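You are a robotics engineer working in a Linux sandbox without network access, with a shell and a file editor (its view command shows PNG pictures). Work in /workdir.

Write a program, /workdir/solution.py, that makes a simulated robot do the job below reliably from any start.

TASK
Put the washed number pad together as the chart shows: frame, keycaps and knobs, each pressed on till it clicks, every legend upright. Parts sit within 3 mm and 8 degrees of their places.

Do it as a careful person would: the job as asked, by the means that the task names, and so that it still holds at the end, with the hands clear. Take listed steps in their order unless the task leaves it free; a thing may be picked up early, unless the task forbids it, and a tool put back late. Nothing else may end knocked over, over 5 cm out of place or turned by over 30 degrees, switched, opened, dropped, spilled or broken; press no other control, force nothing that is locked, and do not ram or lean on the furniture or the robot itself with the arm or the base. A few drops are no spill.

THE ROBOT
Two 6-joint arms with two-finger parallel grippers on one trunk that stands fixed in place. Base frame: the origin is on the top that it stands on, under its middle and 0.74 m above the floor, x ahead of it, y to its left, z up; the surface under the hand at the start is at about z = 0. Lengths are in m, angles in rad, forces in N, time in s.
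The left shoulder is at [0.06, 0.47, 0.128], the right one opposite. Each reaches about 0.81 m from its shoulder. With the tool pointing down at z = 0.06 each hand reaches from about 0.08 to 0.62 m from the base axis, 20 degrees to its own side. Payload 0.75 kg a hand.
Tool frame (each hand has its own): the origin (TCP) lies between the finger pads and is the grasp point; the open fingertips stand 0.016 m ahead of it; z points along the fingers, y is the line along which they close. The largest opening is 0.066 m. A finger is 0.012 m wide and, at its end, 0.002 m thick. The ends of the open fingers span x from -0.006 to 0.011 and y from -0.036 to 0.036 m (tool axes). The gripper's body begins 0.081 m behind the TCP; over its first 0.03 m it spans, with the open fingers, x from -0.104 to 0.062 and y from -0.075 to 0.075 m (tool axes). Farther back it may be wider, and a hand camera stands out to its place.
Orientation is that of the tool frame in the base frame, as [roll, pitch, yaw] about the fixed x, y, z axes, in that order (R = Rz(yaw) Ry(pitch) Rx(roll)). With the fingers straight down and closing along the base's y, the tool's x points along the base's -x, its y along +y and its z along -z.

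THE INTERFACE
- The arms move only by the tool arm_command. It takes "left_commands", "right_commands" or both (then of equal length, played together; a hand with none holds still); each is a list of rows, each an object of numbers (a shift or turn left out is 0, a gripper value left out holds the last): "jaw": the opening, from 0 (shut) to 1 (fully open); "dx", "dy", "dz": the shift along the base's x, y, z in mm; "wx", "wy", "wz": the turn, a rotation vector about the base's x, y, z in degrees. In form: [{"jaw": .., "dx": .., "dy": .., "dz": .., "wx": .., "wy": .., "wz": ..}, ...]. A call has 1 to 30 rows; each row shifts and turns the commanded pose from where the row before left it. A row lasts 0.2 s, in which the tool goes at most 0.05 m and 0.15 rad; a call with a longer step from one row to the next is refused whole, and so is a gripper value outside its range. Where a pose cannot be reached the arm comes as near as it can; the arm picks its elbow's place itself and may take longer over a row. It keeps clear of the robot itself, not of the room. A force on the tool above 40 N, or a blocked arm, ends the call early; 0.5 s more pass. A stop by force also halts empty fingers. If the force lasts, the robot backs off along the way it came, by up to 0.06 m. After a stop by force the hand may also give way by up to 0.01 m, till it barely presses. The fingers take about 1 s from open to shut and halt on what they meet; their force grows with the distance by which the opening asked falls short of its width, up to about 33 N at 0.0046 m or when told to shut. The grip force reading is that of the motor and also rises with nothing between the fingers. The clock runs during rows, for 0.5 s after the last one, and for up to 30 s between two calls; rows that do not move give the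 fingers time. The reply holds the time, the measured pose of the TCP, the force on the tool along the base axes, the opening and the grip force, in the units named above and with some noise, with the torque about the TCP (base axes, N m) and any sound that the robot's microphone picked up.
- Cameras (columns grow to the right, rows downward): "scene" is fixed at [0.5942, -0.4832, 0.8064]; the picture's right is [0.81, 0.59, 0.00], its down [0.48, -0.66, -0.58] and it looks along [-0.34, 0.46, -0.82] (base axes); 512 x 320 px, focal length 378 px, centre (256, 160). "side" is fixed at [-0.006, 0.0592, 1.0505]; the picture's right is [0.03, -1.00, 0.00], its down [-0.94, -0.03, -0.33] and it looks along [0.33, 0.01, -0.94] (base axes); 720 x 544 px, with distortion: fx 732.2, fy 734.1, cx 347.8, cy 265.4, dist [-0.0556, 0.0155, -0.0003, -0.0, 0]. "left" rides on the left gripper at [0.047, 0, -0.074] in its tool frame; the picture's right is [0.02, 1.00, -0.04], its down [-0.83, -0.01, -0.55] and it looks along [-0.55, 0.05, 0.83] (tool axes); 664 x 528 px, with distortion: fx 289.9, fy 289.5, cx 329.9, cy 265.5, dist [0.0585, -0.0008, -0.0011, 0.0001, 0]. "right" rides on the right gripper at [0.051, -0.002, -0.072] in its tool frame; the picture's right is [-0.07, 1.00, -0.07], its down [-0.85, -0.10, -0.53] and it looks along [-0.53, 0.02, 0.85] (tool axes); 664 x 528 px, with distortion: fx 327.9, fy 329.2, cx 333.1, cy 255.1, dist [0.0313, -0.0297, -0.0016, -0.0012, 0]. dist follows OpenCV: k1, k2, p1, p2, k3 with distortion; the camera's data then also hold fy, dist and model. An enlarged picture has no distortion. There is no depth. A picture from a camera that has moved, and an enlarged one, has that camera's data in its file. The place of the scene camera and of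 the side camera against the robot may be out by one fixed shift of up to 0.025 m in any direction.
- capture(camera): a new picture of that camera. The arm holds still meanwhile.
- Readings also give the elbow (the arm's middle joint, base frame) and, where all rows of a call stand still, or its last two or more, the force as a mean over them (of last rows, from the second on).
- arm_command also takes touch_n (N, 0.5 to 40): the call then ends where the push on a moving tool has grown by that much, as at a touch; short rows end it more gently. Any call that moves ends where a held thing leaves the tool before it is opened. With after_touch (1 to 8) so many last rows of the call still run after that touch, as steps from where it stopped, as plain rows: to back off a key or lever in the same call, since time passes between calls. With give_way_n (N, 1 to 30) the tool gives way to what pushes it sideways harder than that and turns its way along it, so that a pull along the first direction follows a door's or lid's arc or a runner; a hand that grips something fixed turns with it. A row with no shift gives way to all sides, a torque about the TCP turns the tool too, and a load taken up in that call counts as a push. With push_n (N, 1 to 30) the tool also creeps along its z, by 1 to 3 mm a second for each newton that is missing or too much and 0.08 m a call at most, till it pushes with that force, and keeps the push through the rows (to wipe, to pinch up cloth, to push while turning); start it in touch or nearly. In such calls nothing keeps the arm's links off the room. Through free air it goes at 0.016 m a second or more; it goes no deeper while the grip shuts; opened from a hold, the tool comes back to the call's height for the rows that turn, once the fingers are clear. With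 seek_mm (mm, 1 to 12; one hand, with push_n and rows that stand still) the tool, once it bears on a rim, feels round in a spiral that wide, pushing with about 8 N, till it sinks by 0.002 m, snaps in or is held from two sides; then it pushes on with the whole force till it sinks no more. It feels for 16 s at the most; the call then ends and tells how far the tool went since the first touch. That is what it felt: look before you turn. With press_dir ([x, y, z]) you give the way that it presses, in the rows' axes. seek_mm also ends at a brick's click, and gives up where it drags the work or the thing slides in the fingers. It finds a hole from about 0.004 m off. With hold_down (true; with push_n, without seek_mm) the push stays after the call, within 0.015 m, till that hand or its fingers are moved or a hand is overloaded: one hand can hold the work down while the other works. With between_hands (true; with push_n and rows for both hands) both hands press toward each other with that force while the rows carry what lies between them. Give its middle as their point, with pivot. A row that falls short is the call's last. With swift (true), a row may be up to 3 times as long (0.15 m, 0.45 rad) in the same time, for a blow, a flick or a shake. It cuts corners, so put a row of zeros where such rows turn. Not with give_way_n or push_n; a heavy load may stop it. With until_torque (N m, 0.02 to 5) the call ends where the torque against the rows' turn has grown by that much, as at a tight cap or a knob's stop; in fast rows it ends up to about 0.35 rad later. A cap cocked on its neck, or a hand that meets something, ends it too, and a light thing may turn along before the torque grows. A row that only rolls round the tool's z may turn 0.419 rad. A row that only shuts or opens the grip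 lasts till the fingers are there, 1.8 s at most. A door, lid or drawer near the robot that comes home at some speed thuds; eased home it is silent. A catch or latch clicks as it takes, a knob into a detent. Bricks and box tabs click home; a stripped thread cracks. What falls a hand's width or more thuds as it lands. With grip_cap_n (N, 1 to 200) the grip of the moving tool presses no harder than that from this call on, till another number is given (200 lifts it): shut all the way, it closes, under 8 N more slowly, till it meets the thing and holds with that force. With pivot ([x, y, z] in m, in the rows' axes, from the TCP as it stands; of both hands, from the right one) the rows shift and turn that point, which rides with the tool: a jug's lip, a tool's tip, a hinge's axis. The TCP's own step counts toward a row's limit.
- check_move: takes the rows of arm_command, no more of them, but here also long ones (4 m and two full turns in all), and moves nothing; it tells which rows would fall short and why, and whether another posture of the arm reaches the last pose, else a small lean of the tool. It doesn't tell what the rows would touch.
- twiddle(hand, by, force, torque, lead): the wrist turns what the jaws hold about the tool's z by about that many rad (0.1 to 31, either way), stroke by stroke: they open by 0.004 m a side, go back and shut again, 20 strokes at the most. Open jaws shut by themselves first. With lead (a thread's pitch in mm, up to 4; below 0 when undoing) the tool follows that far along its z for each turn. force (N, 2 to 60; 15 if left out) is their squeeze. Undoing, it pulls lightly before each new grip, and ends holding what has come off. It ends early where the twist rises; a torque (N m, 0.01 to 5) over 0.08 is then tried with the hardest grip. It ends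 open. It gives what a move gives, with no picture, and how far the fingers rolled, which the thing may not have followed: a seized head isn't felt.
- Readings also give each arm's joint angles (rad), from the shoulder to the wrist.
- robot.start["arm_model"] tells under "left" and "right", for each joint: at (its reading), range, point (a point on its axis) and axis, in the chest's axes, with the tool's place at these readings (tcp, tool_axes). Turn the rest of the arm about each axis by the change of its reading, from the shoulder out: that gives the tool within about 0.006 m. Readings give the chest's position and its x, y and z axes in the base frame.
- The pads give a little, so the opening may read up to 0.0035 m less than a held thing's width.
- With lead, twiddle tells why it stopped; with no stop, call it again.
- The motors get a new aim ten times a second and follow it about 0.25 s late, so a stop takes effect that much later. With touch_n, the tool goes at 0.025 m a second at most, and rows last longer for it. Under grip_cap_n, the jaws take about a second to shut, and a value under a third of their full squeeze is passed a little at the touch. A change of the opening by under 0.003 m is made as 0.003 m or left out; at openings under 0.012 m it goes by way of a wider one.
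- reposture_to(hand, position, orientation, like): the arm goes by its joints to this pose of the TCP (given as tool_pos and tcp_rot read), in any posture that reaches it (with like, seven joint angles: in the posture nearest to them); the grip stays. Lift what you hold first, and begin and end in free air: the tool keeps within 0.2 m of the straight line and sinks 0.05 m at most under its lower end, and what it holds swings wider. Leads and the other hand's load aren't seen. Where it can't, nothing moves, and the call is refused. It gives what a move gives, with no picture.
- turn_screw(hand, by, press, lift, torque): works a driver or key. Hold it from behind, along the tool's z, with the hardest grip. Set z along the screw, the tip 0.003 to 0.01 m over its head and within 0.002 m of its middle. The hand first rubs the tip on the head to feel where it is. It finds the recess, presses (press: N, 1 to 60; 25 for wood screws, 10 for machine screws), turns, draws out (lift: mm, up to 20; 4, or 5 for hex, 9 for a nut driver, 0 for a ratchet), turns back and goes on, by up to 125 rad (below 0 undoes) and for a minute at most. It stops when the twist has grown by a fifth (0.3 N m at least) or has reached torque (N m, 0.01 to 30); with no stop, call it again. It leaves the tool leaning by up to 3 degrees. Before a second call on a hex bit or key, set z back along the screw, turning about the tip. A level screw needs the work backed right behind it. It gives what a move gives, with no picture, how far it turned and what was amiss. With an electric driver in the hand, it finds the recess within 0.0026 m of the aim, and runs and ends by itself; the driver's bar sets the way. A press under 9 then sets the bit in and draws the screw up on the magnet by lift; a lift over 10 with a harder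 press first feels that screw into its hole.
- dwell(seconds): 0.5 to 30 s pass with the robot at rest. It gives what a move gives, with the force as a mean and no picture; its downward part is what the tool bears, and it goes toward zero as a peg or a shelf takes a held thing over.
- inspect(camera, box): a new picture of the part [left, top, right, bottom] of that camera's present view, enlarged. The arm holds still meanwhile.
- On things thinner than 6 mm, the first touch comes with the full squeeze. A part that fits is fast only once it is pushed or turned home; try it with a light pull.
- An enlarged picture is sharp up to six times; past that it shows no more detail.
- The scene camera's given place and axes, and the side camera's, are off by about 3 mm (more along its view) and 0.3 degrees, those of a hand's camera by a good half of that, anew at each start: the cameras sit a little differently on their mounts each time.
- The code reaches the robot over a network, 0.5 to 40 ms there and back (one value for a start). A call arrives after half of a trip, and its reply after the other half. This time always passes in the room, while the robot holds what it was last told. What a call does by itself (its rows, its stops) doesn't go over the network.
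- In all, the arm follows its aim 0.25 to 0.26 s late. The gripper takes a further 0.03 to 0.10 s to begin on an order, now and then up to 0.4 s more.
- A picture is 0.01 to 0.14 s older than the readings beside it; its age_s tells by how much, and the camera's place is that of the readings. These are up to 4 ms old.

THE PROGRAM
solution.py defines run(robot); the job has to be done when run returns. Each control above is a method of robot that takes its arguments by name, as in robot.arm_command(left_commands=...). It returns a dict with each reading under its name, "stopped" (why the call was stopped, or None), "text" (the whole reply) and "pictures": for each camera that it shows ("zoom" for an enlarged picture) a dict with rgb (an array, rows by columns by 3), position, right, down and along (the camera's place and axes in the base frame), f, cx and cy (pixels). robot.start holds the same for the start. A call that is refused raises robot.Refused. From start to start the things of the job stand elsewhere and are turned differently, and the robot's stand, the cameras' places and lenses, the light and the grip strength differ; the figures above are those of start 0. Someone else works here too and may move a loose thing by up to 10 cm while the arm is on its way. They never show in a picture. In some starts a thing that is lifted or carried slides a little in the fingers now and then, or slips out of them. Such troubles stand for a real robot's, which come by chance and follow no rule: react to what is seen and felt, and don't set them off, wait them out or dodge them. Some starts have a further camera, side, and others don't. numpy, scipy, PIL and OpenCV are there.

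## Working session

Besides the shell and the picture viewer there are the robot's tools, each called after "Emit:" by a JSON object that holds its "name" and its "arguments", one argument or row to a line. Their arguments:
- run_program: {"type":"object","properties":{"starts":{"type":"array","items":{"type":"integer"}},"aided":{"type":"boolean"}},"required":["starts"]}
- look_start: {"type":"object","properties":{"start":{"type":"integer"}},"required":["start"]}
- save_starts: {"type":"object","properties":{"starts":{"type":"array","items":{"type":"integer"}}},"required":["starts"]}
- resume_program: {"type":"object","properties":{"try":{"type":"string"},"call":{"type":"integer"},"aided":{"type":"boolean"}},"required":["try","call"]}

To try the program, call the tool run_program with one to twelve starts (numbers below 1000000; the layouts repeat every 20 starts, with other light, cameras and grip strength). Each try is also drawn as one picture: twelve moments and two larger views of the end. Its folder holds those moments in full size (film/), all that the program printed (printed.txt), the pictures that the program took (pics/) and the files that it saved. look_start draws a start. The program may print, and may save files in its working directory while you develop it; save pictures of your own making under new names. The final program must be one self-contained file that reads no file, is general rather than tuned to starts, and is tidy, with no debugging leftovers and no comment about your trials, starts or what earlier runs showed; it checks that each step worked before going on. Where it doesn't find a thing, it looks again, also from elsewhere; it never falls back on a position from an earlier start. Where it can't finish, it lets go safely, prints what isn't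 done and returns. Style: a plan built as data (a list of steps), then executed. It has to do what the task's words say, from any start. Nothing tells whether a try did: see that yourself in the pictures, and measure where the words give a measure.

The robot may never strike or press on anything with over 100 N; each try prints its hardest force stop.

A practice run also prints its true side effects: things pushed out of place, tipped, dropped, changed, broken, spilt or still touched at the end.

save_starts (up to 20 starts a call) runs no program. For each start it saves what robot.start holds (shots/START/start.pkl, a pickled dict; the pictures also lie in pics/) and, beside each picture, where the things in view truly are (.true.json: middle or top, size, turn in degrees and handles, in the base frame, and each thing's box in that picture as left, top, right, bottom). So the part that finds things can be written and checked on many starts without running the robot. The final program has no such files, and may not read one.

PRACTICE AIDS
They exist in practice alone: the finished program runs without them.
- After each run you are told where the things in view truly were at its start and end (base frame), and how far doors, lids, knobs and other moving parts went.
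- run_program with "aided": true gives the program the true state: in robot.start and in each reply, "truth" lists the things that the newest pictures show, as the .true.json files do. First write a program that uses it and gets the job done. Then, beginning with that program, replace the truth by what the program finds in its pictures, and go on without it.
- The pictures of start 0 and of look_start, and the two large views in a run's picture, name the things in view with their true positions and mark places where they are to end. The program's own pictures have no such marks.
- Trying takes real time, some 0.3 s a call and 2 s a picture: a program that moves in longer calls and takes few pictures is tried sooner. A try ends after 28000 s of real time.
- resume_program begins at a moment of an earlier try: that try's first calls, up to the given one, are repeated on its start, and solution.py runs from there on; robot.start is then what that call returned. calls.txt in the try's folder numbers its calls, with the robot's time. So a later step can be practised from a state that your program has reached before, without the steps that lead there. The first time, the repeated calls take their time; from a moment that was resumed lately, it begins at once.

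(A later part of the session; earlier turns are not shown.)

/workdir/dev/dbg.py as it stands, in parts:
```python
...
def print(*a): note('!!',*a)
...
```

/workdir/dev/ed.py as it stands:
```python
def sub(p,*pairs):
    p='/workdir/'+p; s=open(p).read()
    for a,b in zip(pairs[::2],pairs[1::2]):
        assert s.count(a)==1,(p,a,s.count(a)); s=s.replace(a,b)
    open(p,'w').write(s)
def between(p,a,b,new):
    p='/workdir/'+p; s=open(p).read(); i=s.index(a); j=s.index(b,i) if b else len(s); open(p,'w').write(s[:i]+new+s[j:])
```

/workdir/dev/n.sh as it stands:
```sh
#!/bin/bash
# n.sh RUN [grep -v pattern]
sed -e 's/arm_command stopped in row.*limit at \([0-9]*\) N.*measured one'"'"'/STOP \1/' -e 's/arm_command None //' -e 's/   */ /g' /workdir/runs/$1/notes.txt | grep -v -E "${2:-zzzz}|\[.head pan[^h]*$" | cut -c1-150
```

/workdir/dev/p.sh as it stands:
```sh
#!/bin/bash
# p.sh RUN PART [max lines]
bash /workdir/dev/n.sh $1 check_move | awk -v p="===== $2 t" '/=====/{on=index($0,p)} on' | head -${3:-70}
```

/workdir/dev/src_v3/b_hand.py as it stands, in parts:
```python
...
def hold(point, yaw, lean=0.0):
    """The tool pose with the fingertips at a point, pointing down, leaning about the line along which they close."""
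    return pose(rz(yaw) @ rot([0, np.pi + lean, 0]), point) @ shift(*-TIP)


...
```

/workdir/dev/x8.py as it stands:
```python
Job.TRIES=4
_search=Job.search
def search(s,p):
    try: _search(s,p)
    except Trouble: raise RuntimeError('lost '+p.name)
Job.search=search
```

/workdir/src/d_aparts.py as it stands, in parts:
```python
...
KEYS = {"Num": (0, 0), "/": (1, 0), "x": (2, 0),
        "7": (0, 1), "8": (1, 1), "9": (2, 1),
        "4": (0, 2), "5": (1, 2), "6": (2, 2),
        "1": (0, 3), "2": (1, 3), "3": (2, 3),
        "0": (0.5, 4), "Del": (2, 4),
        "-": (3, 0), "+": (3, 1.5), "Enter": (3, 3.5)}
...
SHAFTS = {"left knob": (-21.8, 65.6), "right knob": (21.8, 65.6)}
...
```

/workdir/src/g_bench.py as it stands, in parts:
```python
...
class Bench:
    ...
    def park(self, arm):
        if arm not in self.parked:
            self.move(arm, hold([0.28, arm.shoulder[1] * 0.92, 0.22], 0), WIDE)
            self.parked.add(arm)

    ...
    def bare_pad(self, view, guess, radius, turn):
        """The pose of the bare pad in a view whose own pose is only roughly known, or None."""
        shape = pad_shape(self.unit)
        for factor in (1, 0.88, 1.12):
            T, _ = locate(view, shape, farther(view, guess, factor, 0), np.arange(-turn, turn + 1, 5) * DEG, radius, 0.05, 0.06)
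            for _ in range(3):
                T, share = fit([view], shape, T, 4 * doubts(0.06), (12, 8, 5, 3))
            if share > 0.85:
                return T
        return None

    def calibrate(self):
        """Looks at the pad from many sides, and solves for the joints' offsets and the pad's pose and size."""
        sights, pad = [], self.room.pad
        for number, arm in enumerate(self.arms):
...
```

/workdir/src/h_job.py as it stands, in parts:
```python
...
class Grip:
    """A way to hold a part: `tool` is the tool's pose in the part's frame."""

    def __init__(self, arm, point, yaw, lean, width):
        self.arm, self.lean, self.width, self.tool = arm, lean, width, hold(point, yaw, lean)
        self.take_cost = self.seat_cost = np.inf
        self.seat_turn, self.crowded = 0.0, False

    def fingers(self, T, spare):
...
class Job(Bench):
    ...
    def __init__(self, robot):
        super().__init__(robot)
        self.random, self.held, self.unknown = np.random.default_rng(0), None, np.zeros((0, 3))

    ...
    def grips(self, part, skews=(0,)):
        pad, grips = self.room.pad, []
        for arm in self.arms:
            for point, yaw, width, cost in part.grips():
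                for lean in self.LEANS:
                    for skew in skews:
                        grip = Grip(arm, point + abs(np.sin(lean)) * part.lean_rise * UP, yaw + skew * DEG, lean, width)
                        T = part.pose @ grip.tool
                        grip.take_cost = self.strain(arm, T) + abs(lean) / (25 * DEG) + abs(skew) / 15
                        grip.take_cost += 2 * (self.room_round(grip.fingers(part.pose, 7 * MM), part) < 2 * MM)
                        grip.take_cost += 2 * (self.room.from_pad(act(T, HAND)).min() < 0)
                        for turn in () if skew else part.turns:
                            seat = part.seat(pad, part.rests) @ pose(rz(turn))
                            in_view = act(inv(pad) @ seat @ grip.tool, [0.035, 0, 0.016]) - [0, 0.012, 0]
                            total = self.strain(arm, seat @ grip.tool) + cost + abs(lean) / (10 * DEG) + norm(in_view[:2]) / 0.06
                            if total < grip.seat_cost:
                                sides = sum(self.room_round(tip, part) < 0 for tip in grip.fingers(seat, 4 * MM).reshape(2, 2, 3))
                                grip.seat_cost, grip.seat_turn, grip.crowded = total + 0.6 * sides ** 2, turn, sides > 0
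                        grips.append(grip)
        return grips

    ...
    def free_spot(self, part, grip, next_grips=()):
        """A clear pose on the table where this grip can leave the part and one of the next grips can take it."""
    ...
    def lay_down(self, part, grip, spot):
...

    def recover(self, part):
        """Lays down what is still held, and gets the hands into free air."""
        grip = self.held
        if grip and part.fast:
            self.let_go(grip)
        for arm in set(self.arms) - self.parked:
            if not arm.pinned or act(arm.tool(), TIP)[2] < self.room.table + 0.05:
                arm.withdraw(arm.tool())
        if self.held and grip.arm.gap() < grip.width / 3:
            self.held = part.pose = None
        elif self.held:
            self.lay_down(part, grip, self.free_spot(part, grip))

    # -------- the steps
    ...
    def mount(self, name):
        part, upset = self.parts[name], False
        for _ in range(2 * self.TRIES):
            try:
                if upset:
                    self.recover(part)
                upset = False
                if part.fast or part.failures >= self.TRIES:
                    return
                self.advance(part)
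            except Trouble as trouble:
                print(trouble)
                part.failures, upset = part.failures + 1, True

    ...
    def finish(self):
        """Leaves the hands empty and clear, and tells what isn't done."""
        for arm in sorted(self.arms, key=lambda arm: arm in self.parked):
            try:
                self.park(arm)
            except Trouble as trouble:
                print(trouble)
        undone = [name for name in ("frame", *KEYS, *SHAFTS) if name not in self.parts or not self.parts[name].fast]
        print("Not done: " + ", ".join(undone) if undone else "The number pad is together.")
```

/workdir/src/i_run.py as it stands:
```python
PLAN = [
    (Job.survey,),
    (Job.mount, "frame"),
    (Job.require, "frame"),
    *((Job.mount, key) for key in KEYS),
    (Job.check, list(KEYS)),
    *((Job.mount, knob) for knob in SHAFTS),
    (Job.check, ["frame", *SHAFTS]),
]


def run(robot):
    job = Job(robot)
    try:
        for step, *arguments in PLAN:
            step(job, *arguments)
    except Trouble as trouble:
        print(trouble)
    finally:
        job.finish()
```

Emit:
{"name": "run_program", "arguments": {
  "starts": [21,23,25,27,32,20]
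}}

```text
start 21: the program ran to its end; ended at 170 s after 148 calls; force stops 0; side effects: none; picture: runs/017_start21/film.png
truly, at the start (base frame, m): number pad middle [0.367, -0.011, 0.015], turned -10.0 degrees; top frame middle [0.406, 0.401, 0.0], turned -14.0 degrees; num lock keycap middle [0.262, 0.049, 0.002], turned -66.0 degrees; divide keycap middle [0.274, -0.056, 0.002], turned 76.0 degrees; times keycap middle [0.318, 0.106, 0.002], turned -96.0 degrees; minus keycap middle [0.456, 0.149, 0.002], turned 149.0 degrees; seven keycap middle [0.212, -0.166, 0.002], turned -136.0 degrees; eight keycap middle [0.247, -0.151, 0.002], turned 178.0 degrees; nine keycap middle [0.198, 0.104, 0.002], turned -135.0 degrees; plus keycap middle [0.328, -0.203, 0.002], turned 13.0 degrees; four keycap middle [0.273, 0.092, 0.002], turned -35.0 degrees; five keycap middle [0.278, -0.206, 0.002], turned -163.0 degrees; six keycap middle [0.212, 0.046, 0.002], turned -37.0 degrees; one keycap middle [0.311, -0.114, 0.002], turned 87.0 degrees; two keycap middle [0.236, 0.333, 0.002], turned 63.0 degrees; three keycap middle [0.139, -0.177, 0.002], turned -66.0 degrees
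truly, at the end (base frame, m): number pad middle [0.378, 0.0, 0.015], turned -21.0 degrees; top frame middle [0.378, 0.0, 0.023], turned -21.0 degrees; num lock keycap middle [0.262, 0.049, 0.002], turned -66.0 degrees; divide keycap middle [0.274, -0.056, 0.002], turned 76.0 degrees; times keycap middle [0.318, 0.106, 0.002], turned -96.0 degrees; minus keycap middle [0.456, 0.149, 0.002], turned 149.0 degrees; seven keycap middle [0.212, -0.166, 0.002], turned -136.0 degrees; eight keycap middle [0.247, -0.151, 0.002], turned 178.0 degrees; nine keycap middle [0.198, 0.104, 0.002], turned -135.0 degrees; plus keycap middle [0.328, -0.203, 0.002], turned 13.0 degrees; four keycap middle [0.273, 0.092, 0.002], turned -35.0 degrees; five keycap middle [0.278, -0.206, 0.002], turned -163.0 degrees; six keycap middle [0.212, 0.046, 0.002], turned -37.0 degrees; one keycap middle [0.311, -0.114, 0.002], turned 87.0 degrees; two keycap middle [0.236, 0.333, 0.002], turned 63.0 degrees; three keycap middle [0.139, -0.177, 0.002], turned -66.0 degrees
not fast ['frame', 'Num', '/', 'x', '7', '8', '9', '4', '5', '6', '1', '2', '3', '0', 'Del', '-', '+', 'Enter', 'left knob', 'right knob']

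start 23: the program ran to its end; ended at 158 s after 142 calls; force stops 0; side effects: none; picture: runs/017_start23/film.png
truly, at the start (base frame, m): number pad middle [0.405, -0.133, 0.016], turned 14.0 degrees; top frame middle [0.387, 0.088, 0.001], turned -97.0 degrees; num lock keycap middle [0.113, -0.334, 0.003], turned -65.0 degrees; divide keycap middle [0.342, 0.18, 0.003], turned 9.0 degrees; times keycap middle [0.35, -0.411, 0.003], turned -54.0 degrees; minus keycap middle [0.281, 0.192, 0.003], turned 115.0 degrees; seven keycap middle [0.262, -0.067, 0.003], turned -176.0 degrees; eight keycap middle [0.131, 0.304, 0.003], turned -143.0 degrees; nine keycap middle [0.4, -0.24, 0.003], turned 75.0 degrees; plus keycap middle [0.481, -0.105, 0.003], turned 113.0 degrees; four keycap middle [0.42, 0.165, 0.003], turned -27.0 degrees; five keycap middle [0.237, -0.167, 0.003], turned -160.0 degrees; six keycap middle [0.178, 0.182, 0.003], turned -41.0 degrees; one keycap middle [0.441, -0.385, 0.003], turned 37.0 degrees; two keycap middle [0.455, -0.429, 0.003], turned -139.0 degrees; three keycap middle [0.462, 0.154, 0.003], turned -94.0 degrees
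truly, at the end (base frame, m): number pad middle [0.402, -0.134, 0.016], turned 12.0 degrees; top frame middle [0.402, -0.135, 0.023], turned 12.0 degrees; divide keycap middle [0.342, 0.18, 0.003], turned 9.0 degrees; times keycap middle [0.35, -0.411, 0.003], turned -54.0 degrees; minus keycap middle [0.281, 0.192, 0.003], turned 115.0 degrees; seven keycap middle [0.262, -0.067, 0.003], turned -176.0 degrees; eight keycap middle [0.131, 0.304, 0.003], turned -143.0 degrees; nine keycap middle [0.4, -0.24, 0.003], turned 75.0 degrees; plus keycap middle [0.481, -0.105, 0.003], turned 113.0 degrees; four keycap middle [0.42, 0.165, 0.003], turned -27.0 degrees; five keycap middle [0.237, -0.167, 0.003], turned -160.0 degrees; six keycap middle [0.178, 0.182, 0.003], turned -41.0 degrees; one keycap middle [0.441, -0.385, 0.003], turned 37.0 degrees; two keycap middle [0.455, -0.429, 0.003], turned -139.0 degrees; three keycap middle [0.462, 0.154, 0.003], turned -94.0 degrees; enter keycap middle [0.111, 0.009, 0.003], turned -175.0 degrees
not fast ['frame', 'Num', '/', 'x', '7', '8', '9', '4', '5', '6', '1', '2', '3', '0', 'Del', '-', '+', 'Enter', 'left knob', 'right knob']

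start 25: the program ran to its end; ended at 158 s after 136 calls; force stops 0; side effects: none; picture: runs/017_start25/film.png
truly, at the start (base frame, m): number pad middle [0.147, -0.285, 0.012], turned 86.0 degrees; top frame middle [0.459, 0.054, -0.003], turned 76.0 degrees; num lock keycap middle [0.362, -0.067, -0.001], turned -22.0 degrees; divide keycap middle [0.383, -0.133, -0.001], turned 146.0 degrees; times keycap middle [0.385, 0.343, -0.001], turned 123.0 degrees; minus keycap middle [0.266, -0.066, -0.001], turned -27.0 degrees; seven keycap middle [0.427, -0.205, -0.001], turned -159.0 degrees; eight keycap middle [0.377, -0.442, -0.001], turned -12.0 degrees; nine keycap middle [0.033, -0.324, -0.001], turned 129.0 degrees; plus keycap middle [0.239, 0.269, -0.001], turned 152.0 degrees; four keycap middle [0.384, -0.227, -0.001], turned -78.0 degrees; five keycap middle [0.297, -0.154, -0.001], turned -78.0 degrees; six keycap middle [0.258, -0.021, -0.001], turned 53.0 degrees; one keycap middle [0.393, -0.393, -0.001], turned 101.0 degrees; two keycap middle [0.222, 0.104, -0.001], turned 39.0 degrees; three keycap middle [0.312, -0.031, -0.001], turned -104.0 degrees
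truly, at the end (base frame, m): number pad middle [0.147, -0.285, 0.012], turned 86.0 degrees; top frame middle [0.187, 0.008, -0.003], turned -30.0 degrees; num lock keycap middle [0.362, -0.067, -0.001], turned -22.0 degrees; divide keycap middle [0.383, -0.133, -0.001], turned 146.0 degrees; times keycap middle [0.385, 0.343, -0.001], turned 123.0 degrees; minus keycap middle [0.266, -0.066, -0.001], turned -27.0 degrees; seven keycap middle [0.427, -0.205, -0.001], turned -159.0 degrees; eight keycap middle [0.377, -0.442, -0.001], turned -12.0 degrees; nine keycap middle [0.033, -0.324, -0.001], turned 129.0 degrees; plus keycap middle [0.239, 0.269, -0.001], turned 152.0 degrees; four keycap middle [0.384, -0.227, -0.001], turned -78.0 degrees; five keycap middle [0.297, -0.154, -0.001], turned -78.0 degrees; six keycap middle [0.258, -0.021, -0.001], turned 53.0 degrees; one keycap middle [0.393, -0.393, -0.001], turned 101.0 degrees; two keycap middle [0.222, 0.104, -0.001], turned 39.0 degrees; three keycap middle [0.312, -0.031, -0.001], turned -104.0 degrees
not fast ['frame', 'Num', '/', 'x', '7', '8', '9', '4', '5', '6', '1', '2', '3', '0', 'Del', '-', '+', 'Enter', 'left knob', 'right knob']

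start 27: the program ran to its end; ended at 177 s after 149 calls; force stops 0; side effects: none; picture: runs/017_start27/film.png
truly, at the start (base frame, m): number pad middle [0.345, -0.089, 0.012], turned -100.0 degrees; top frame middle [0.384, 0.082, -0.003], turned -80.0 degrees; num lock keycap middle [0.456, -0.188, -0.001], turned 97.0 degrees; divide keycap middle [0.185, 0.196, -0.001], turned -27.0 degrees; times keycap middle [0.285, -0.378, -0.001], turned 165.0 degrees; minus keycap middle [0.252, 0.209, -0.001], turned -13.0 degrees; seven keycap middle [0.187, -0.2, -0.001], turned -86.0 degrees; eight keycap middle [0.483, -0.066, -0.001], turned -66.0 degrees; nine keycap middle [0.33, 0.235, -0.001], turned -107.0 degrees; plus keycap middle [0.471, -0.431, -0.001], turned -106.0 degrees; four keycap middle [0.307, -0.255, -0.001], turned 22.0 degrees; five keycap middle [0.103, -0.029, -0.001], turned 154.0 degrees; six keycap middle [0.415, -0.184, -0.001], turned 107.0 degrees; one keycap middle [0.185, -0.314, -0.001], turned 87.0 degrees; two keycap middle [0.237, -0.092, -0.001], turned -18.0 degrees; three keycap middle [0.162, -0.113, -0.001], turned 35.0 degrees
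truly, at the end (base frame, m): number pad middle [0.347, -0.061, 0.012], turned -116.0 degrees; top frame middle [0.347, -0.061, 0.02], turned -116.0 degrees; num lock keycap middle [0.456, -0.188, -0.001], turned 97.0 degrees; divide keycap middle [0.185, 0.196, -0.001], turned -27.0 degrees; times keycap middle [0.285, -0.378, -0.001], turned 165.0 degrees; minus keycap middle [0.252, 0.209, -0.001], turned -13.0 degrees; seven keycap middle [0.187, -0.2, -0.001], turned -86.0 degrees; eight keycap middle [0.483, -0.066, -0.001], turned -66.0 degrees; nine keycap middle [0.33, 0.235, -0.001], turned -107.0 degrees; plus keycap middle [0.471, -0.431, -0.001], turned -106.0 degrees; four keycap middle [0.307, -0.255, -0.001], turned 22.0 degrees; five keycap middle [0.103, -0.029, -0.001], turned 154.0 degrees; six keycap middle [0.415, -0.184, -0.001], turned 107.0 degrees; one keycap middle [0.185, -0.314, -0.001], turned 87.0 degrees; two keycap middle [0.237, -0.092, -0.001], turned -18.0 degrees; three keycap middle [0.162, -0.113, -0.001], turned 35.0 degrees
not fast ['frame', 'Num', '/', 'x', '7', '8', '9', '4', '5', '6', '1', '2', '3', '0', 'Del', '-', '+', 'Enter', 'left knob', 'right knob']

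start 32: the program ran to its end; ended at 171 s after 138 calls; force stops 0; side effects: none; picture: runs/017_start32/film.png
truly, at the start (base frame, m): number pad middle [0.146, -0.201, 0.01], turned 104.0 degrees; top frame middle [0.326, 0.166, -0.005], turned 87.0 degrees; num lock keycap middle [0.273, -0.288, -0.003], turned 25.0 degrees; divide keycap middle [0.246, 0.399, -0.003], turned -177.0 degrees; times keycap middle [0.283, -0.041, -0.003], turned 76.0 degrees; minus keycap middle [0.064, 0.119, -0.003], turned 53.0 degrees; seven keycap middle [0.213, 0.098, -0.003], turned -114.0 degrees; eight keycap middle [0.368, 0.062, -0.003], turned 156.0 degrees; nine keycap middle [0.485, 0.308, -0.003], turned 128.0 degrees; plus keycap middle [0.347, -0.056, -0.003], turned -41.0 degrees; four keycap middle [0.355, -0.001, -0.003], turned 137.0 degrees; five keycap middle [0.364, -0.26, -0.003], turned -109.0 degrees; six keycap middle [0.139, 0.09, -0.003], turned 118.0 degrees; one keycap middle [0.284, -0.214, -0.003], turned 81.0 degrees; two keycap middle [0.27, 0.06, -0.003], turned 52.0 degrees; three keycap middle [0.324, 0.092, -0.003], turned 50.0 degrees
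truly, at the end (base frame, m): number pad middle [0.146, -0.201, 0.01], turned 104.0 degrees; top frame middle [0.174, 0.004, -0.005], turned 151.0 degrees; num lock keycap middle [0.273, -0.288, -0.003], turned 25.0 degrees; divide keycap middle [0.246, 0.399, -0.003], turned -177.0 degrees; times keycap middle [0.283, -0.041, -0.003], turned 76.0 degrees; minus keycap middle [0.064, 0.119, -0.003], turned 53.0 degrees; seven keycap middle [0.213, 0.098, -0.003], turned -114.0 degrees; eight keycap middle [0.368, 0.062, -0.003], turned 156.0 degrees; nine keycap middle [0.485, 0.308, -0.003], turned 128.0 degrees; plus keycap middle [0.347, -0.056, -0.003], turned -41.0 degrees; four keycap middle [0.355, -0.001, -0.003], turned 137.0 degrees; five keycap middle [0.364, -0.26, -0.003], turned -109.0 degrees; six keycap middle [0.139, 0.09, -0.003], turned 118.0 degrees; one keycap middle [0.284, -0.214, -0.003], turned 81.0 degrees; two keycap middle [0.27, 0.06, -0.003], turned 52.0 degrees; three keycap middle [0.324, 0.092, -0.003], turned 50.0 degrees
not fast ['frame', 'Num', '/', 'x', '7', '8', '9', '4', '5', '6', '1', '2', '3', '0', 'Del', '-', '+', 'Enter', 'left knob', 'right knob']

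start 20: the program ran to its end; ended at 170 s after 148 calls; force stops 0; side effects: none; picture: runs/017_start20/film.png
truly, at the start (base frame, m): number pad middle [0.43, 0.009, 0.019], turned -7.0 degrees; top frame middle [0.482, 0.345, 0.004], turned -153.0 degrees; num lock keycap middle [0.47, -0.195, 0.006], turned -10.0 degrees; divide keycap middle [0.313, 0.26, 0.006], turned 16.0 degrees; times keycap middle [0.332, -0.15, 0.006], turned -154.0 degrees; minus keycap middle [0.211, -0.18, 0.006], turned 72.0 degrees; seven keycap middle [0.422, -0.269, 0.006], turned -101.0 degrees; eight keycap middle [0.274, -0.046, 0.006], turned 155.0 degrees; nine keycap middle [0.323, 0.206, 0.006], turned 76.0 degrees; plus keycap middle [0.432, -0.133, 0.006], turned -164.0 degrees; four keycap middle [0.135, 0.372, 0.006], turned -36.0 degrees; five keycap middle [0.426, -0.311, 0.006], turned 9.0 degrees; six keycap middle [0.099, -0.069, 0.006], turned 157.0 degrees; one keycap middle [0.16, -0.241, 0.006], turned -111.0 degrees; two keycap middle [0.273, 0.105, 0.006], turned -130.0 degrees; three keycap middle [0.316, 0.139, 0.006], turned 134.0 degrees
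truly, at the end (base frame, m): number pad middle [0.433, 0.01, 0.019], turned -8.0 degrees; top frame middle [0.433, 0.01, 0.027], turned -9.0 degrees; num lock keycap middle [0.47, -0.195, 0.006], turned -10.0 degrees; divide keycap middle [0.313, 0.26, 0.006], turned 16.0 degrees; times keycap middle [0.332, -0.15, 0.006], turned -154.0 degrees; minus keycap middle [0.211, -0.18, 0.006], turned 72.0 degrees; seven keycap middle [0.422, -0.269, 0.006], turned -101.0 degrees; eight keycap middle [0.274, -0.046, 0.006], turned 155.0 degrees; nine keycap middle [0.323, 0.206, 0.006], turned 76.0 degrees; plus keycap middle [0.432, -0.133, 0.006], turned -164.0 degrees; four keycap middle [0.135, 0.372, 0.006], turned -36.0 degrees; five keycap middle [0.426, -0.311, 0.006], turned 9.0 degrees; six keycap middle [0.099, -0.069, 0.006], turned 157.0 degrees; one keycap middle [0.16, -0.241, 0.006], turned -111.0 degrees; two keycap middle [0.273, 0.105, 0.006], turned -130.0 degrees; three keycap middle [0.316, 0.139, 0.006], turned 134.0 degrees
not fast ['frame', 'Num', '/', 'x', '7', '8', '9', '4', '5', '6', '1', '2', '3', '0', 'Del', '-', '+', 'Enter', 'left knob', 'right knob']
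```

```bash
cd /workdir/dev && bash p.sh 017_start27 frame 60; bash p.sh 017_start21 frame 20
```

```text
(no output)
```

```bash
cd /workdir/dev && bash n.sh 017_start27 check_move | tail -40; bash n.sh 017_start21 check_move | grep -B22 Traceback
```

```text
 step(job, *arguments)
 ~~~~^^^^^^^^^^^^^^^^^
 File "solution.py", line 1608, in mount
 self.advance(part)
 ~~~~~~~~~~~~^^^^^^
 File "solution.py", line 1595, in advance
 self.set_on_seat(part, grip)
 ~~~~~~~~~~~~~~~~^^^^^^^^^^^^
 File "solution.py", line 1504, in set_on_seat
 self.let_go(grip)
 ~~~~~~~~~~~^^^^^^
 File "solution.py", line 1721, in g
 if pre: pre(self,*a)
 ~~~^^^^^^^^^
 File "solution.py", line 1752, in _lg
 if isinstance(s.cur,Cap) and s.cur.fast:
 ^^^^^
AttributeError: 'Job' object has no attribute 'cur'

[149] !! , in run
 step(job, *arguments)
 ~~~~^^^^^^^^^^^^^^^^^
 File "solution.py", line 1608, in mount
 self.advance(part)
 ~~~~~~~~~~~~^^^^^^
 File "solution.py", line 1595, in advance
 self.set_on_seat(part, grip)
 ~~~~~~~~~~~~~~~~^^^^^^^^^^^^
 File "solution.py", line 1504, in set_on_seat
 self.let_go(grip)
 ~~~~~~~~~~~^^^^^^
 File "solution.py", line 1721, in g
 if pre: pre(self,*a)
 ~~~^^^^^^^^^
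 File "solution.py", line 1752, in _lg
 if isinstance(s.cur,Cap) and s.cur.fast:
 ^^^^^
AttributeError: 'Job' object has no attribute 'cur'

[149] real 220.92 cpu 38.54
[115] stock missing [] s 0.97
[115] choose left at [412.0 386.0 -6.3] pt [-43.0 24.4 1.6] lean 0 cost 0.00 1.04 None
[121] see True [1.2 3.2 4.6 0.0 -0.0 -1.3] share 1.00
[125] settle [-0.4 0.4 -1.3] -> [0.4 -0.1 0.5] [0.0 -1.0 0.2] 2
[126] gap 0.00 8.10
[127] loc 88 0.66 [-0.4 -0.6 -0.5 0.2 -0.1 -0.0]
[127] see True [-0.4 -0.6 -0.5 0.2 -0.1 -0.0] share 0.66
[127] held [-43.0 24.8 1.6] roll -1.03
[132] see True [0.2 0.7 -0.7 -0.1 0.0 0.1] share 0.86
[132] held [-43.2 24.2 2.3] roll -0.99
[133] pad True [0.8 0.7 0.2 0.1 -0.2 0.2] share 1.00
[135] see True [-0.1 -0.0 0.1 -0.1 0.0 -0.0] share 0.88
[135] held [-43.0 24.2 2.2] roll -0.95
[136] pad True [0.0 0.2 0.2 -0.1 0.0 -0.2] share 1.00
[138] settle [0.1 -0.2 -4.3] -> [-0.1 0.3 -0.5] [-0.2 -0.1 0.1] 2
[140] see True [0.2 0.3 -0.1 -0.1 0.1 0.3] share 0.83
[140] held [-43.1 24.2 2.2] roll -0.84
[141] pad True [-0.0 0.3 0.2 0.0 0.3 0.1] share 0.97
[143] settle [-1.3 1.5 0.9] -> [-0.1 0.5 -0.3] [-0.5 0.1 -0.2] 2
[145] bear 2 [0.0 0.5 -1.7] F [12.6 -0.0 13.2]
[146] pressed [0.1 0.3 -1.2] F [-10.5 0.2 -0.2] drift [-0.0 0.6 -0.1 0.1 0.1 -0.1]
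[148] !! Not done: frame, Num, /, x, 7, 8, 9, 4, 5, 6, 1, 2, 3, 0, Del, -, +, Enter, left knob, right knob
[148] Traceback (most recent call last):
```

```bash
cd /workdir/dev && python3 - <<'E'
from ed import *
open('/workdir/src/i_run.py','w').write('''PLAN = [
    ("survey",),
    ("mount", "frame"),
    ("require", "frame"),
    *(("mount", key) for key in KEYS),
    ("check", list(KEYS)),
    *(("mount", knob) for knob in SHAFTS),
    ("check", ["frame", *SHAFTS]),
]


def run(robot):
    job = Job(robot)
    try:
        for step, *arguments in PLAN:
            getattr(job, step)(*arguments)
    except Trouble as trouble:
        print(trouble)
    finally:
        job.finish()
''')
sub('src/h_job.py','''    def __init__(self, arm, point, yaw, lean, width):
        self.arm, self.lean, self.width, self.tool = arm, lean, width, hold(point, yaw, lean)
''','''    def __init__(self, part, arm, point, yaw, lean, width):
        self.part, self.arm, self.lean, self.width, self.tool = part, arm, lean, width, hold(point, yaw, lean)
''','grip = Grip(arm, point','grip = Grip(part, arm, point','''    def recover(self, part):
        """Lays down what is still held, and gets the hands into free air."""
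        grip = self.held
        if grip and part.fast:
''','''    def recover(self):
        """Lays down what is still held, and gets the hands into free air."""
        grip = self.held
        if grip and grip.part.fast:
''','''            self.held = part.pose = None
        elif self.held:
            self.lay_down(part, grip, self.free_spot(part, grip))
''','''            self.held = grip.part.pose = None
        elif self.held:
            spot = self.free_spot(grip.part, grip)
            self.lay_down(grip.part, grip, grip.taken_at if spot is None else spot)
''','self.recover(part)','self.recover()','''        self.seat_turn, self.crowded = 0.0, False
''','''        self.seat_turn, self.crowded, self.taken_at = 0.0, False, part.pose
''','''        for arm in sorted(self.arms, key=lambda arm: arm in self.parked):
            try:
                self.park(arm)
            except Trouble as trouble:
                print(trouble)
''','''        for _ in range(3):
            try:
                self.recover()
                for arm in self.arms:
                    self.park(arm)
                break
            except Trouble as trouble:
                print(trouble)
''')
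E
cd .. && bash mk.sh dev/x8.py
```

```text
(no output)
```

Emit:
{"name": "run_program", "arguments": {
  "starts": [21,23,25,27,32,20]
}}

```text
start 21: the program ran to its end; ended at 1213 s after 976 calls; force stops 0; side effects: none; picture: runs/018_start21/film.png
truly, at the start (base frame, m): number pad middle [0.367, -0.011, 0.015], turned -10.0 degrees; top frame middle [0.406, 0.401, 0.0], turned -14.0 degrees; num lock keycap middle [0.262, 0.049, 0.002], turned -66.0 degrees; divide keycap middle [0.274, -0.056, 0.002], turned 76.0 degrees; times keycap middle [0.318, 0.106, 0.002], turned -96.0 degrees; minus keycap middle [0.456, 0.149, 0.002], turned 149.0 degrees; seven keycap middle [0.212, -0.166, 0.002], turned -136.0 degrees; eight keycap middle [0.247, -0.151, 0.002], turned 178.0 degrees; nine keycap middle [0.198, 0.104, 0.002], turned -135.0 degrees; plus keycap middle [0.328, -0.203, 0.002], turned 13.0 degrees; four keycap middle [0.273, 0.092, 0.002], turned -35.0 degrees; five keycap middle [0.278, -0.206, 0.002], turned -163.0 degrees; six keycap middle [0.212, 0.046, 0.002], turned -37.0 degrees; one keycap middle [0.311, -0.114, 0.002], turned 87.0 degrees; two keycap middle [0.236, 0.333, 0.002], turned 63.0 degrees; three keycap middle [0.139, -0.177, 0.002], turned -66.0 degrees
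truly, at the end (base frame, m): number pad middle [0.363, -0.006, 0.015], turned -10.0 degrees; top frame middle [0.363, -0.006, 0.021], turned -10.0 degrees; num lock keycap middle [0.34, 0.023, 0.03], turned 170.0 degrees; divide keycap middle [0.358, 0.02, 0.03], turned 170.0 degrees; times keycap middle [0.376, 0.017, 0.03], turned 170.0 degrees; minus keycap middle [0.394, 0.014, 0.03], turned 171.0 degrees; seven keycap middle [0.337, 0.005, 0.03], turned 170.0 degrees; eight keycap middle [0.355, 0.002, 0.03], turned 170.0 degrees; nine keycap middle [0.373, -0.001, 0.03], turned 170.0 degrees; plus keycap middle [0.39, -0.013, 0.03], turned 171.0 degrees; four keycap middle [0.334, -0.013, 0.03], turned 170.0 degrees; five keycap middle [0.352, -0.016, 0.03], turned 170.0 degrees; six keycap middle [0.37, -0.019, 0.03], turned 171.0 degrees; one keycap middle [0.331, -0.031, 0.03], turned 170.0 degrees; two keycap middle [0.349, -0.034, 0.03], turned 170.0 degrees; three keycap middle [0.367, -0.037, 0.03], turned 171.0 degrees
not fast []

start 23: the program ran to its end; ended at 1419 s after 1188 calls; force stops 1, the hardest at 40 N; side effects: none; picture: runs/018_start23/film.png
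truly, at the start (base frame, m): number pad middle [0.405, -0.133, 0.016], turned 14.0 degrees; top frame middle [0.387, 0.088, 0.001], turned -97.0 degrees; num lock keycap middle [0.113, -0.334, 0.003], turned -65.0 degrees; divide keycap middle [0.342, 0.18, 0.003], turned 9.0 degrees; times keycap middle [0.35, -0.411, 0.003], turned -54.0 degrees; minus keycap middle [0.281, 0.192, 0.003], turned 115.0 degrees; seven keycap middle [0.262, -0.067, 0.003], turned -176.0 degrees; eight keycap middle [0.131, 0.304, 0.003], turned -143.0 degrees; nine keycap middle [0.4, -0.24, 0.003], turned 75.0 degrees; plus keycap middle [0.481, -0.105, 0.003], turned 113.0 degrees; four keycap middle [0.42, 0.165, 0.003], turned -27.0 degrees; five keycap middle [0.237, -0.167, 0.003], turned -160.0 degrees; six keycap middle [0.178, 0.182, 0.003], turned -41.0 degrees; one keycap middle [0.441, -0.385, 0.003], turned 37.0 degrees; two keycap middle [0.455, -0.429, 0.003], turned -139.0 degrees; three keycap middle [0.462, 0.154, 0.003], turned -94.0 degrees
truly, at the end (base frame, m): number pad middle [0.401, -0.129, 0.016], turned 12.0 degrees; top frame middle [0.401, -0.129, 0.022], turned 12.0 degrees; num lock keycap middle [0.37, -0.11, 0.03], turned -168.0 degrees; divide keycap middle [0.388, -0.107, 0.03], turned -168.0 degrees; times keycap middle [0.405, -0.103, 0.03], turned -169.0 degrees; minus keycap middle [0.422, -0.1, 0.03], turned -168.0 degrees; seven keycap middle [0.374, -0.128, 0.03], turned -168.0 degrees; eight keycap middle [0.391, -0.124, 0.03], turned -168.0 degrees; nine keycap middle [0.409, -0.121, 0.03], turned -168.0 degrees; plus keycap middle [0.428, -0.126, 0.03], turned -169.0 degrees; four keycap middle [0.377, -0.145, 0.03], turned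 -168.0 degrees; five keycap middle [0.395, -0.142, 0.03], turned -168.0 degrees; six keycap middle [0.412, -0.138, 0.03], turned -168.0 degrees; one keycap middle [0.381, -0.163, 0.03], turned -168.0 degrees; two keycap middle [0.398, -0.159, 0.03], turned -168.0 degrees; three keycap middle [0.416, -0.155, 0.03], turned -168.0 degrees
not fast []

start 25: the program ran to its end; ended at 1295 s after 1101 calls; force stops 0; side effects: none; picture: runs/018_start25/film.png
truly, at the start (base frame, m): number pad middle [0.147, -0.285, 0.012], turned 86.0 degrees; top frame middle [0.459, 0.054, -0.003], turned 76.0 degrees; num lock keycap middle [0.362, -0.067, -0.001], turned -22.0 degrees; divide keycap middle [0.383, -0.133, -0.001], turned 146.0 degrees; times keycap middle [0.385, 0.343, -0.001], turned 123.0 degrees; minus keycap middle [0.266, -0.066, -0.001], turned -27.0 degrees; seven keycap middle [0.427, -0.205, -0.001], turned -159.0 degrees; eight keycap middle [0.377, -0.442, -0.001], turned -12.0 degrees; nine keycap middle [0.033, -0.324, -0.001], turned 129.0 degrees; plus keycap middle [0.239, 0.269, -0.001], turned 152.0 degrees; four keycap middle [0.384, -0.227, -0.001], turned -78.0 degrees; five keycap middle [0.297, -0.154, -0.001], turned -78.0 degrees; six keycap middle [0.258, -0.021, -0.001], turned 53.0 degrees; one keycap middle [0.393, -0.393, -0.001], turned 101.0 degrees; two keycap middle [0.222, 0.104, -0.001], turned 39.0 degrees; three keycap middle [0.312, -0.031, -0.001], turned -104.0 degrees
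truly, at the end (base frame, m): number pad middle [0.141, -0.294, 0.012], turned 84.0 degrees; top frame middle [0.141, -0.294, 0.018], turned 84.0 degrees; num lock keycap middle [0.114, -0.318, 0.026], turned -95.0 degrees; divide keycap middle [0.116, -0.3, 0.026], turned -96.0 degrees; times keycap middle [0.118, -0.282, 0.026], turned -96.0 degrees; minus keycap middle [0.119, -0.265, 0.026], turned -96.0 degrees; seven keycap middle [0.132, -0.319, 0.026], turned -96.0 degrees; eight keycap middle [0.134, -0.302, 0.026], turned -96.0 degrees; nine keycap middle [0.135, -0.284, 0.026], turned -96.0 degrees; plus keycap middle [0.146, -0.267, 0.026], turned -96.0 degrees; four keycap middle [0.149, -0.321, 0.026], turned -96.0 degrees; five keycap middle [0.151, -0.304, 0.026], turned -96.0 degrees; six keycap middle [0.153, -0.286, 0.026], turned -97.0 degrees; one keycap middle [0.167, -0.323, 0.026], turned -95.0 degrees; two keycap middle [0.169, -0.305, 0.026], turned -95.0 degrees; three keycap middle [0.171, -0.288, 0.026], turned -96.0 degrees
not fast []

start 27: the program ran to its end; ended at 349 s after 326 calls; force stops 0; side effects: none; picture: runs/018_start27/film.png
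truly, at the start (base frame, m): number pad middle [0.345, -0.089, 0.012], turned -100.0 degrees; top frame middle [0.384, 0.082, -0.003], turned -80.0 degrees; num lock keycap middle [0.456, -0.188, -0.001], turned 97.0 degrees; divide keycap middle [0.185, 0.196, -0.001], turned -27.0 degrees; times keycap middle [0.285, -0.378, -0.001], turned 165.0 degrees; minus keycap middle [0.252, 0.209, -0.001], turned -13.0 degrees; seven keycap middle [0.187, -0.2, -0.001], turned -86.0 degrees; eight keycap middle [0.483, -0.066, -0.001], turned -66.0 degrees; nine keycap middle [0.33, 0.235, -0.001], turned -107.0 degrees; plus keycap middle [0.471, -0.431, -0.001], turned -106.0 degrees; four keycap middle [0.307, -0.255, -0.001], turned 22.0 degrees; five keycap middle [0.103, -0.029, -0.001], turned 154.0 degrees; six keycap middle [0.415, -0.184, -0.001], turned 107.0 degrees; one keycap middle [0.185, -0.314, -0.001], turned 87.0 degrees; two keycap middle [0.237, -0.092, -0.001], turned -18.0 degrees; three keycap middle [0.162, -0.113, -0.001], turned 35.0 degrees
truly, at the end (base frame, m): number pad middle [0.344, -0.087, 0.012], turned -99.0 degrees; top frame middle [0.344, -0.087, 0.018], turned -99.0 degrees; num lock keycap middle [0.362, -0.07, 0.027], turned -18.0 degrees; divide keycap middle [0.185, 0.196, -0.001], turned -27.0 degrees; times keycap middle [0.285, -0.378, -0.001], turned 165.0 degrees; minus keycap middle [0.252, 0.209, -0.001], turned -13.0 degrees; seven keycap middle [0.187, -0.2, -0.001], turned -86.0 degrees; eight keycap middle [0.483, -0.066, -0.001], turned -66.0 degrees; nine keycap middle [0.33, 0.235, -0.001], turned -107.0 degrees; plus keycap middle [0.471, -0.431, -0.001], turned -106.0 degrees; four keycap middle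 [0.307, -0.255, -0.001], turned 22.0 degrees; five keycap middle [0.103, -0.029, -0.001], turned 154.0 degrees; six keycap middle [0.415, -0.184, -0.001], turned 107.0 degrees; one keycap middle [0.185, -0.314, -0.001], turned 87.0 degrees; two keycap middle [0.237, -0.092, -0.001], turned -18.0 degrees; three keycap middle [0.162, -0.113, -0.001], turned 35.0 degrees
not fast ['Num', '/', 'x', '7', '8', '9', '4', '5', '6', '1', '2', '3', '0', 'Del', '-', '+', 'Enter', 'left knob', 'right knob']

start 32: the program ran to its end; ended at 899 s after 833 calls; force stops 0; side effects: none; picture: runs/018_start32/film.png
truly, at the start (base frame, m): number pad middle [0.146, -0.201, 0.01], turned 104.0 degrees; top frame middle [0.326, 0.166, -0.005], turned 87.0 degrees; num lock keycap middle [0.273, -0.288, -0.003], turned 25.0 degrees; divide keycap middle [0.246, 0.399, -0.003], turned -177.0 degrees; times keycap middle [0.283, -0.041, -0.003], turned 76.0 degrees; minus keycap middle [0.064, 0.119, -0.003], turned 53.0 degrees; seven keycap middle [0.213, 0.098, -0.003], turned -114.0 degrees; eight keycap middle [0.368, 0.062, -0.003], turned 156.0 degrees; nine keycap middle [0.485, 0.308, -0.003], turned 128.0 degrees; plus keycap middle [0.347, -0.056, -0.003], turned -41.0 degrees; four keycap middle [0.355, -0.001, -0.003], turned 137.0 degrees; five keycap middle [0.364, -0.26, -0.003], turned -109.0 degrees; six keycap middle [0.139, 0.09, -0.003], turned 118.0 degrees; one keycap middle [0.284, -0.214, -0.003], turned 81.0 degrees; two keycap middle [0.27, 0.06, -0.003], turned 52.0 degrees; three keycap middle [0.324, 0.092, -0.003], turned 50.0 degrees
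truly, at the end (base frame, m): number pad middle [0.145, -0.201, 0.01], turned 103.0 degrees; top frame middle [0.145, -0.201, 0.016], turned 103.0 degrees; num lock keycap middle [0.128, -0.233, 0.024], turned -76.0 degrees; divide keycap middle [0.123, -0.216, 0.024], turned -77.0 degrees; times keycap middle [0.119, -0.198, 0.024], turned -77.0 degrees; minus keycap middle [0.064, 0.119, -0.003], turned 53.0 degrees; seven keycap middle [0.145, -0.229, 0.024], turned -77.0 degrees; eight keycap middle [0.141, -0.211, 0.024], turned -77.0 degrees; nine keycap middle [0.137, -0.194, 0.024], turned -76.0 degrees; plus keycap middle [0.347, -0.056, -0.003], turned -41.0 degrees; four keycap middle [0.163, -0.225, 0.024], turned -77.0 degrees; five keycap middle [0.158, -0.207, 0.024], turned -77.0 degrees; six keycap middle [0.156, -0.154, 0.025], turned -83.0 degrees; one keycap middle [0.284, -0.214, -0.003], turned 81.0 degrees; two keycap middle [0.27, 0.06, -0.003], turned 52.0 degrees; three keycap middle [0.324, 0.092, -0.003], turned 50.0 degrees
not fast ['6', '1', '2', '3', '0', 'Del', '-', '+', 'Enter', 'left knob', 'right knob']

start 20: the program ran to its end; ended at 1333 s after 1200 calls; force stops 1, the hardest at 40 N; side effects: none; picture: runs/018_start20/film.png
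truly, at the start (base frame, m): number pad middle [0.43, 0.009, 0.019], turned -7.0 degrees; top frame middle [0.482, 0.345, 0.004], turned -153.0 degrees; num lock keycap middle [0.47, -0.195, 0.006], turned -10.0 degrees; divide keycap middle [0.313, 0.26, 0.006], turned 16.0 degrees; times keycap middle [0.332, -0.15, 0.006], turned -154.0 degrees; minus keycap middle [0.211, -0.18, 0.006], turned 72.0 degrees; seven keycap middle [0.422, -0.269, 0.006], turned -101.0 degrees; eight keycap middle [0.274, -0.046, 0.006], turned 155.0 degrees; nine keycap middle [0.323, 0.206, 0.006], turned 76.0 degrees; plus keycap middle [0.432, -0.133, 0.006], turned -164.0 degrees; four keycap middle [0.135, 0.372, 0.006], turned -36.0 degrees; five keycap middle [0.426, -0.311, 0.006], turned 9.0 degrees; six keycap middle [0.099, -0.069, 0.006], turned 157.0 degrees; one keycap middle [0.16, -0.241, 0.006], turned -111.0 degrees; two keycap middle [0.273, 0.105, 0.006], turned -130.0 degrees; three keycap middle [0.316, 0.139, 0.006], turned 134.0 degrees
truly, at the end (base frame, m): number pad middle [0.423, 0.015, 0.019], turned -9.0 degrees; top frame middle [0.423, 0.015, 0.026], turned -8.0 degrees; num lock keycap middle [0.399, 0.044, 0.034], turned 171.0 degrees; divide keycap middle [0.417, 0.041, 0.034], turned 172.0 degrees; times keycap middle [0.436, 0.039, 0.034], turned 172.0 degrees; minus keycap middle [0.454, 0.036, 0.034], turned 172.0 degrees; seven keycap middle [0.396, 0.026, 0.034], turned 171.0 degrees; eight keycap middle [0.414, 0.023, 0.034], turned 172.0 degrees; nine keycap middle [0.433, 0.02, 0.034], turned 172.0 degrees; plus keycap middle [0.45, 0.008, 0.034], turned 171.0 degrees; four keycap middle [0.135, 0.372, 0.006], turned -36.0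 degrees; five keycap middle [0.412, 0.004, 0.034], turned 171.0 degrees; six keycap middle [0.43, 0.001, 0.034], turned 171.0 degrees; one keycap middle [0.39, -0.012, 0.034], turned 172.0 degrees; two keycap middle [0.409, -0.014, 0.034], turned 172.0 degrees; three keycap middle [0.427, -0.017, 0.034], turned 172.0 degrees
not fast ['4']
```

```bash
cd /workdir/dev; for s in 20 21 23 25 27 32; do echo "== $s"; grep '!!' ../runs/018_start$s/notes.txt | cut -c1-110 | head -20; done; bash p.sh 018_start27 Num 60
```

```text
== 20
[407] !! the left arm stopped: out of reach
[428] !! the left arm stopped: out of reach
[449] !! the left arm stopped: out of reach
[470] !! the left arm stopped: out of reach
[993] !! the left arm stopped: out of reach
[1023] !! the left arm stopped: out of reach
[1045] !! the left arm stopped: out of reach
[1066] !! the left arm stopped: out of reach
[1200] !! Not done: 4
== 21
[976] !! The number pad is together.
== 23
[468] !! 4 isn't where it was
[1188] !! The number pad is together.
== 25
[1101] !! The number pad is together.
== 27
[191] !! the right arm stopped: stopped in row 8 (right hand): the held thing left the tool; the commanded pos
[326] !! Not done: Num, /, x, 7, 8, 9, 4, 5, 6, 1, 2, 3, 0, Del, -, +, Enter, left knob, right knob
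[326] !! 
== 32
[558] !! the right arm stopped: stopped in row 25 (right hand): the held thing left the tool; the commanded po
[633] !! 6 isn't where it was
[703] !! 6 isn't where it was
[833] !! Not done: 6, 1, 2, 3, 0, Del, -, +, Enter, left knob, right knob
[833] !! ):
[179] ===== Num t 42.51
[179] choose right at [458.3 -183.6 -7.6] pt [0.0 0.0 8.0] lean 0 cost 0.87 1.66 None
[182] see True [-0.6 5.8 0.2 -0.1 0.2 0.1] share 0.92
[185] settle [0.5 -0.8 -0.7] -> [0.2 -0.5 -0.5] [-0.1 0.1 -0.2] 1
[186] gap 0.00 13.80
[187] see True [-0.2 0.0 0.6 -0.2 -0.0 0.6] share 0.91
[187] held [0.2 -0.0 8.1] roll -0.17
[191] arm_command stopped in row 8 (right hand): the held thing left the tool; the commanded pose is now the measured one ['stopped in row 8 (right ha
[191] !! the right arm stopped: stopped in row 8 (right hand): the held thing left the tool; the commanded pose is now the measured one
[260] stock missing ['Num'] s 0.97
[324] stock missing ['Num'] s 0.97
[326] !! Not done: Num, /, x, 7, 8, 9, 4, 5, 6, 1, 2, 3, 0, Del, -, +, Enter, left knob, right knob
[326] Traceback (most recent call last):
 File "solution.py", line 1666, in search
 try: _search(s,p)
 ~~~~~~~^^^^^
 File "solution.py", line 1256, in search
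 raise Trouble(f"{part.name} isn't to be seen")
<run_path>.Trouble: Num isn't to be seen

During handling of the above exception, another exception occurred:

Traceback (most recent call last):
 File "solution.py", line 1706, in run
 try: _run(SPY)
 ~~~~^^^^^
 File "solution.py", line 1658, in run
 getattr(job, step)(*arguments)
 ~~~~~~~~~~~~~~~~~~^^^^^^^^^^^^
 File "solution.py", line 1726, in g
 r=f(self,*a,**k)
 File "solution.py", line 1609, in mount
 self.advance(part)
 ~~~~~~~~~~~~^^^^^^
 File "solution.py", line 1589, in advance
 self.search(part)
 ~~~~~~~~~~~^^^^^^
 File "solution.py", line 1667, in search
 except Trouble: raise RuntimeError('lost '+p.name)
 ^^^^^^^^^^^^^^^^^^^^^^^^^^^^^^^^^^
RuntimeError: lost Num

[326] !! 
 File "solution.py", line 1706, in run
 try: _run(SPY)
 ~~~~^^^^^
 File "solution.py", line 1658, in run
 getattr(job, step)(*arguments)
 ~~~~~~~~~~~~~~~~~~^^^^^^^^^^^^
 File "solution.py", line 1726, in g
 r=f(self,*a,**k)
 File "solution.py", line 1609, in mount
 self.advance(part)
 ~~~~~~~~~~~~^^^^^^
 File "solution.py", line 1589, in advance
 self.search(part)
 ~~~~~~~~~~~^^^^^^
 File "solution.py", line 1667, in search
 except Trouble: raise RuntimeError('lost '+p.name)
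 ^^^^^^^^^^^^^^^^^^^^^^^^^^^^^^^^^^
```

```bash
cd /workdir/dev && bash p.sh 018_start32 6 60
```

```text
[539] ===== 6 t 85.37
[540] choose right at [136.8 97.0 -6.9] pt [0.0 0.0 7.8] lean 0 cost 0.24 1.04 None
[543] see True [4.7 2.5 1.5 0.2 0.3 -0.7] share 1.00
[546] settle [-0.3 1.0 -0.2] -> [0.5 0.4 0.2] [-0.2 0.0 0.5] 1
[547] gap 0.00 14.20
[548] see True [0.0 -0.8 1.0 0.1 0.2 -0.2] share 0.95
[548] held [0.3 0.1 5.3] roll 0.05
[549] gap 19.72 20.30
[552] settle [-0.1 0.3 2.6] -> [0.5 -0.0 0.3] [0.3 0.1 0.2] 3
[553] gap 0.00 13.30
[554] see True [-0.5 -0.7 0.0 0.2 0.2 -1.1] share 0.95
[554] held [-0.8 0.3 8.9] roll -0.16
[558] arm_command stopped in row 25 (right hand): the held thing left the tool; the commanded pose is now the measured one ['stopped in row 25 (right 
[558] !! the right arm stopped: stopped in row 25 (right hand): the held thing left the tool; the commanded pose is now the measured one
[627] stock missing [] s 0.96
[627] choose right at [166.1 -142.1 -6.9] pt [0.0 0.0 7.8] lean 0 cost 2.00 0.97 None
[630] see False [0.0 0.0 0.0 0.0 0.0 0.0] share 0.37
[633] see False [0.0 0.0 0.0 0.0 0.0 0.0] share 0.51
[633] !! 6 isn't where it was
[697] stock missing [] s 0.96
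[697] choose right at [167.2 -141.2 -6.9] pt [0.0 0.0 7.8] lean 0 cost 4.00 1.04 None
[700] see False [0.0 0.0 0.0 0.0 0.0 0.0] share 0.36
[703] see False [0.0 0.0 0.0 0.0 0.0 0.0] share 0.53
[703] !! 6 isn't where it was
[767] stock missing ['6'] s 0.96
[831] stock missing ['6'] s 0.96
[833] !! Not done: 6, 1, 2, 3, 0, Del, -, +, Enter, left knob, right knob
[833] Traceback (most recent call last):
 File "solution.py", line 1666, in search
 try: _search(s,p)
 ~~~~~~~^^^^^
 File "solution.py", line 1256, in search
 raise Trouble(f"{part.name} isn't to be seen")
<run_path>.Trouble: 6 isn't to be seen

During handling of the above exception, another exception occurred:

Traceback (most recent call last):
 File "solution.py", line 1706, in run
 try: _run(SPY)
 ~~~~^^^^^
 File "solution.py", line 1658, in run
 getattr(job, step)(*arguments)
 ~~~~~~~~~~~~~~~~~~^^^^^^^^^^^^
 File "solution.py", line 1726, in g
 r=f(self,*a,**k)
 File "solution.py", line 1609, in mount
 self.advance(part)
 ~~~~~~~~~~~~^^^^^^
 File "solution.py", line 1589, in advance
 self.search(part)
 ~~~~~~~~~~~^^^^^^
 File "solution.py", line 1667, in search
 except Trouble: raise RuntimeError('lost '+p.name)
 ^^^^^^^^^^^^^^^^^^^^^^^^^^^^^^^^^^
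RuntimeError: lost 6

[833] !! ):
 File "solution.py", line 1706, in run
 try: _run(SPY)
```

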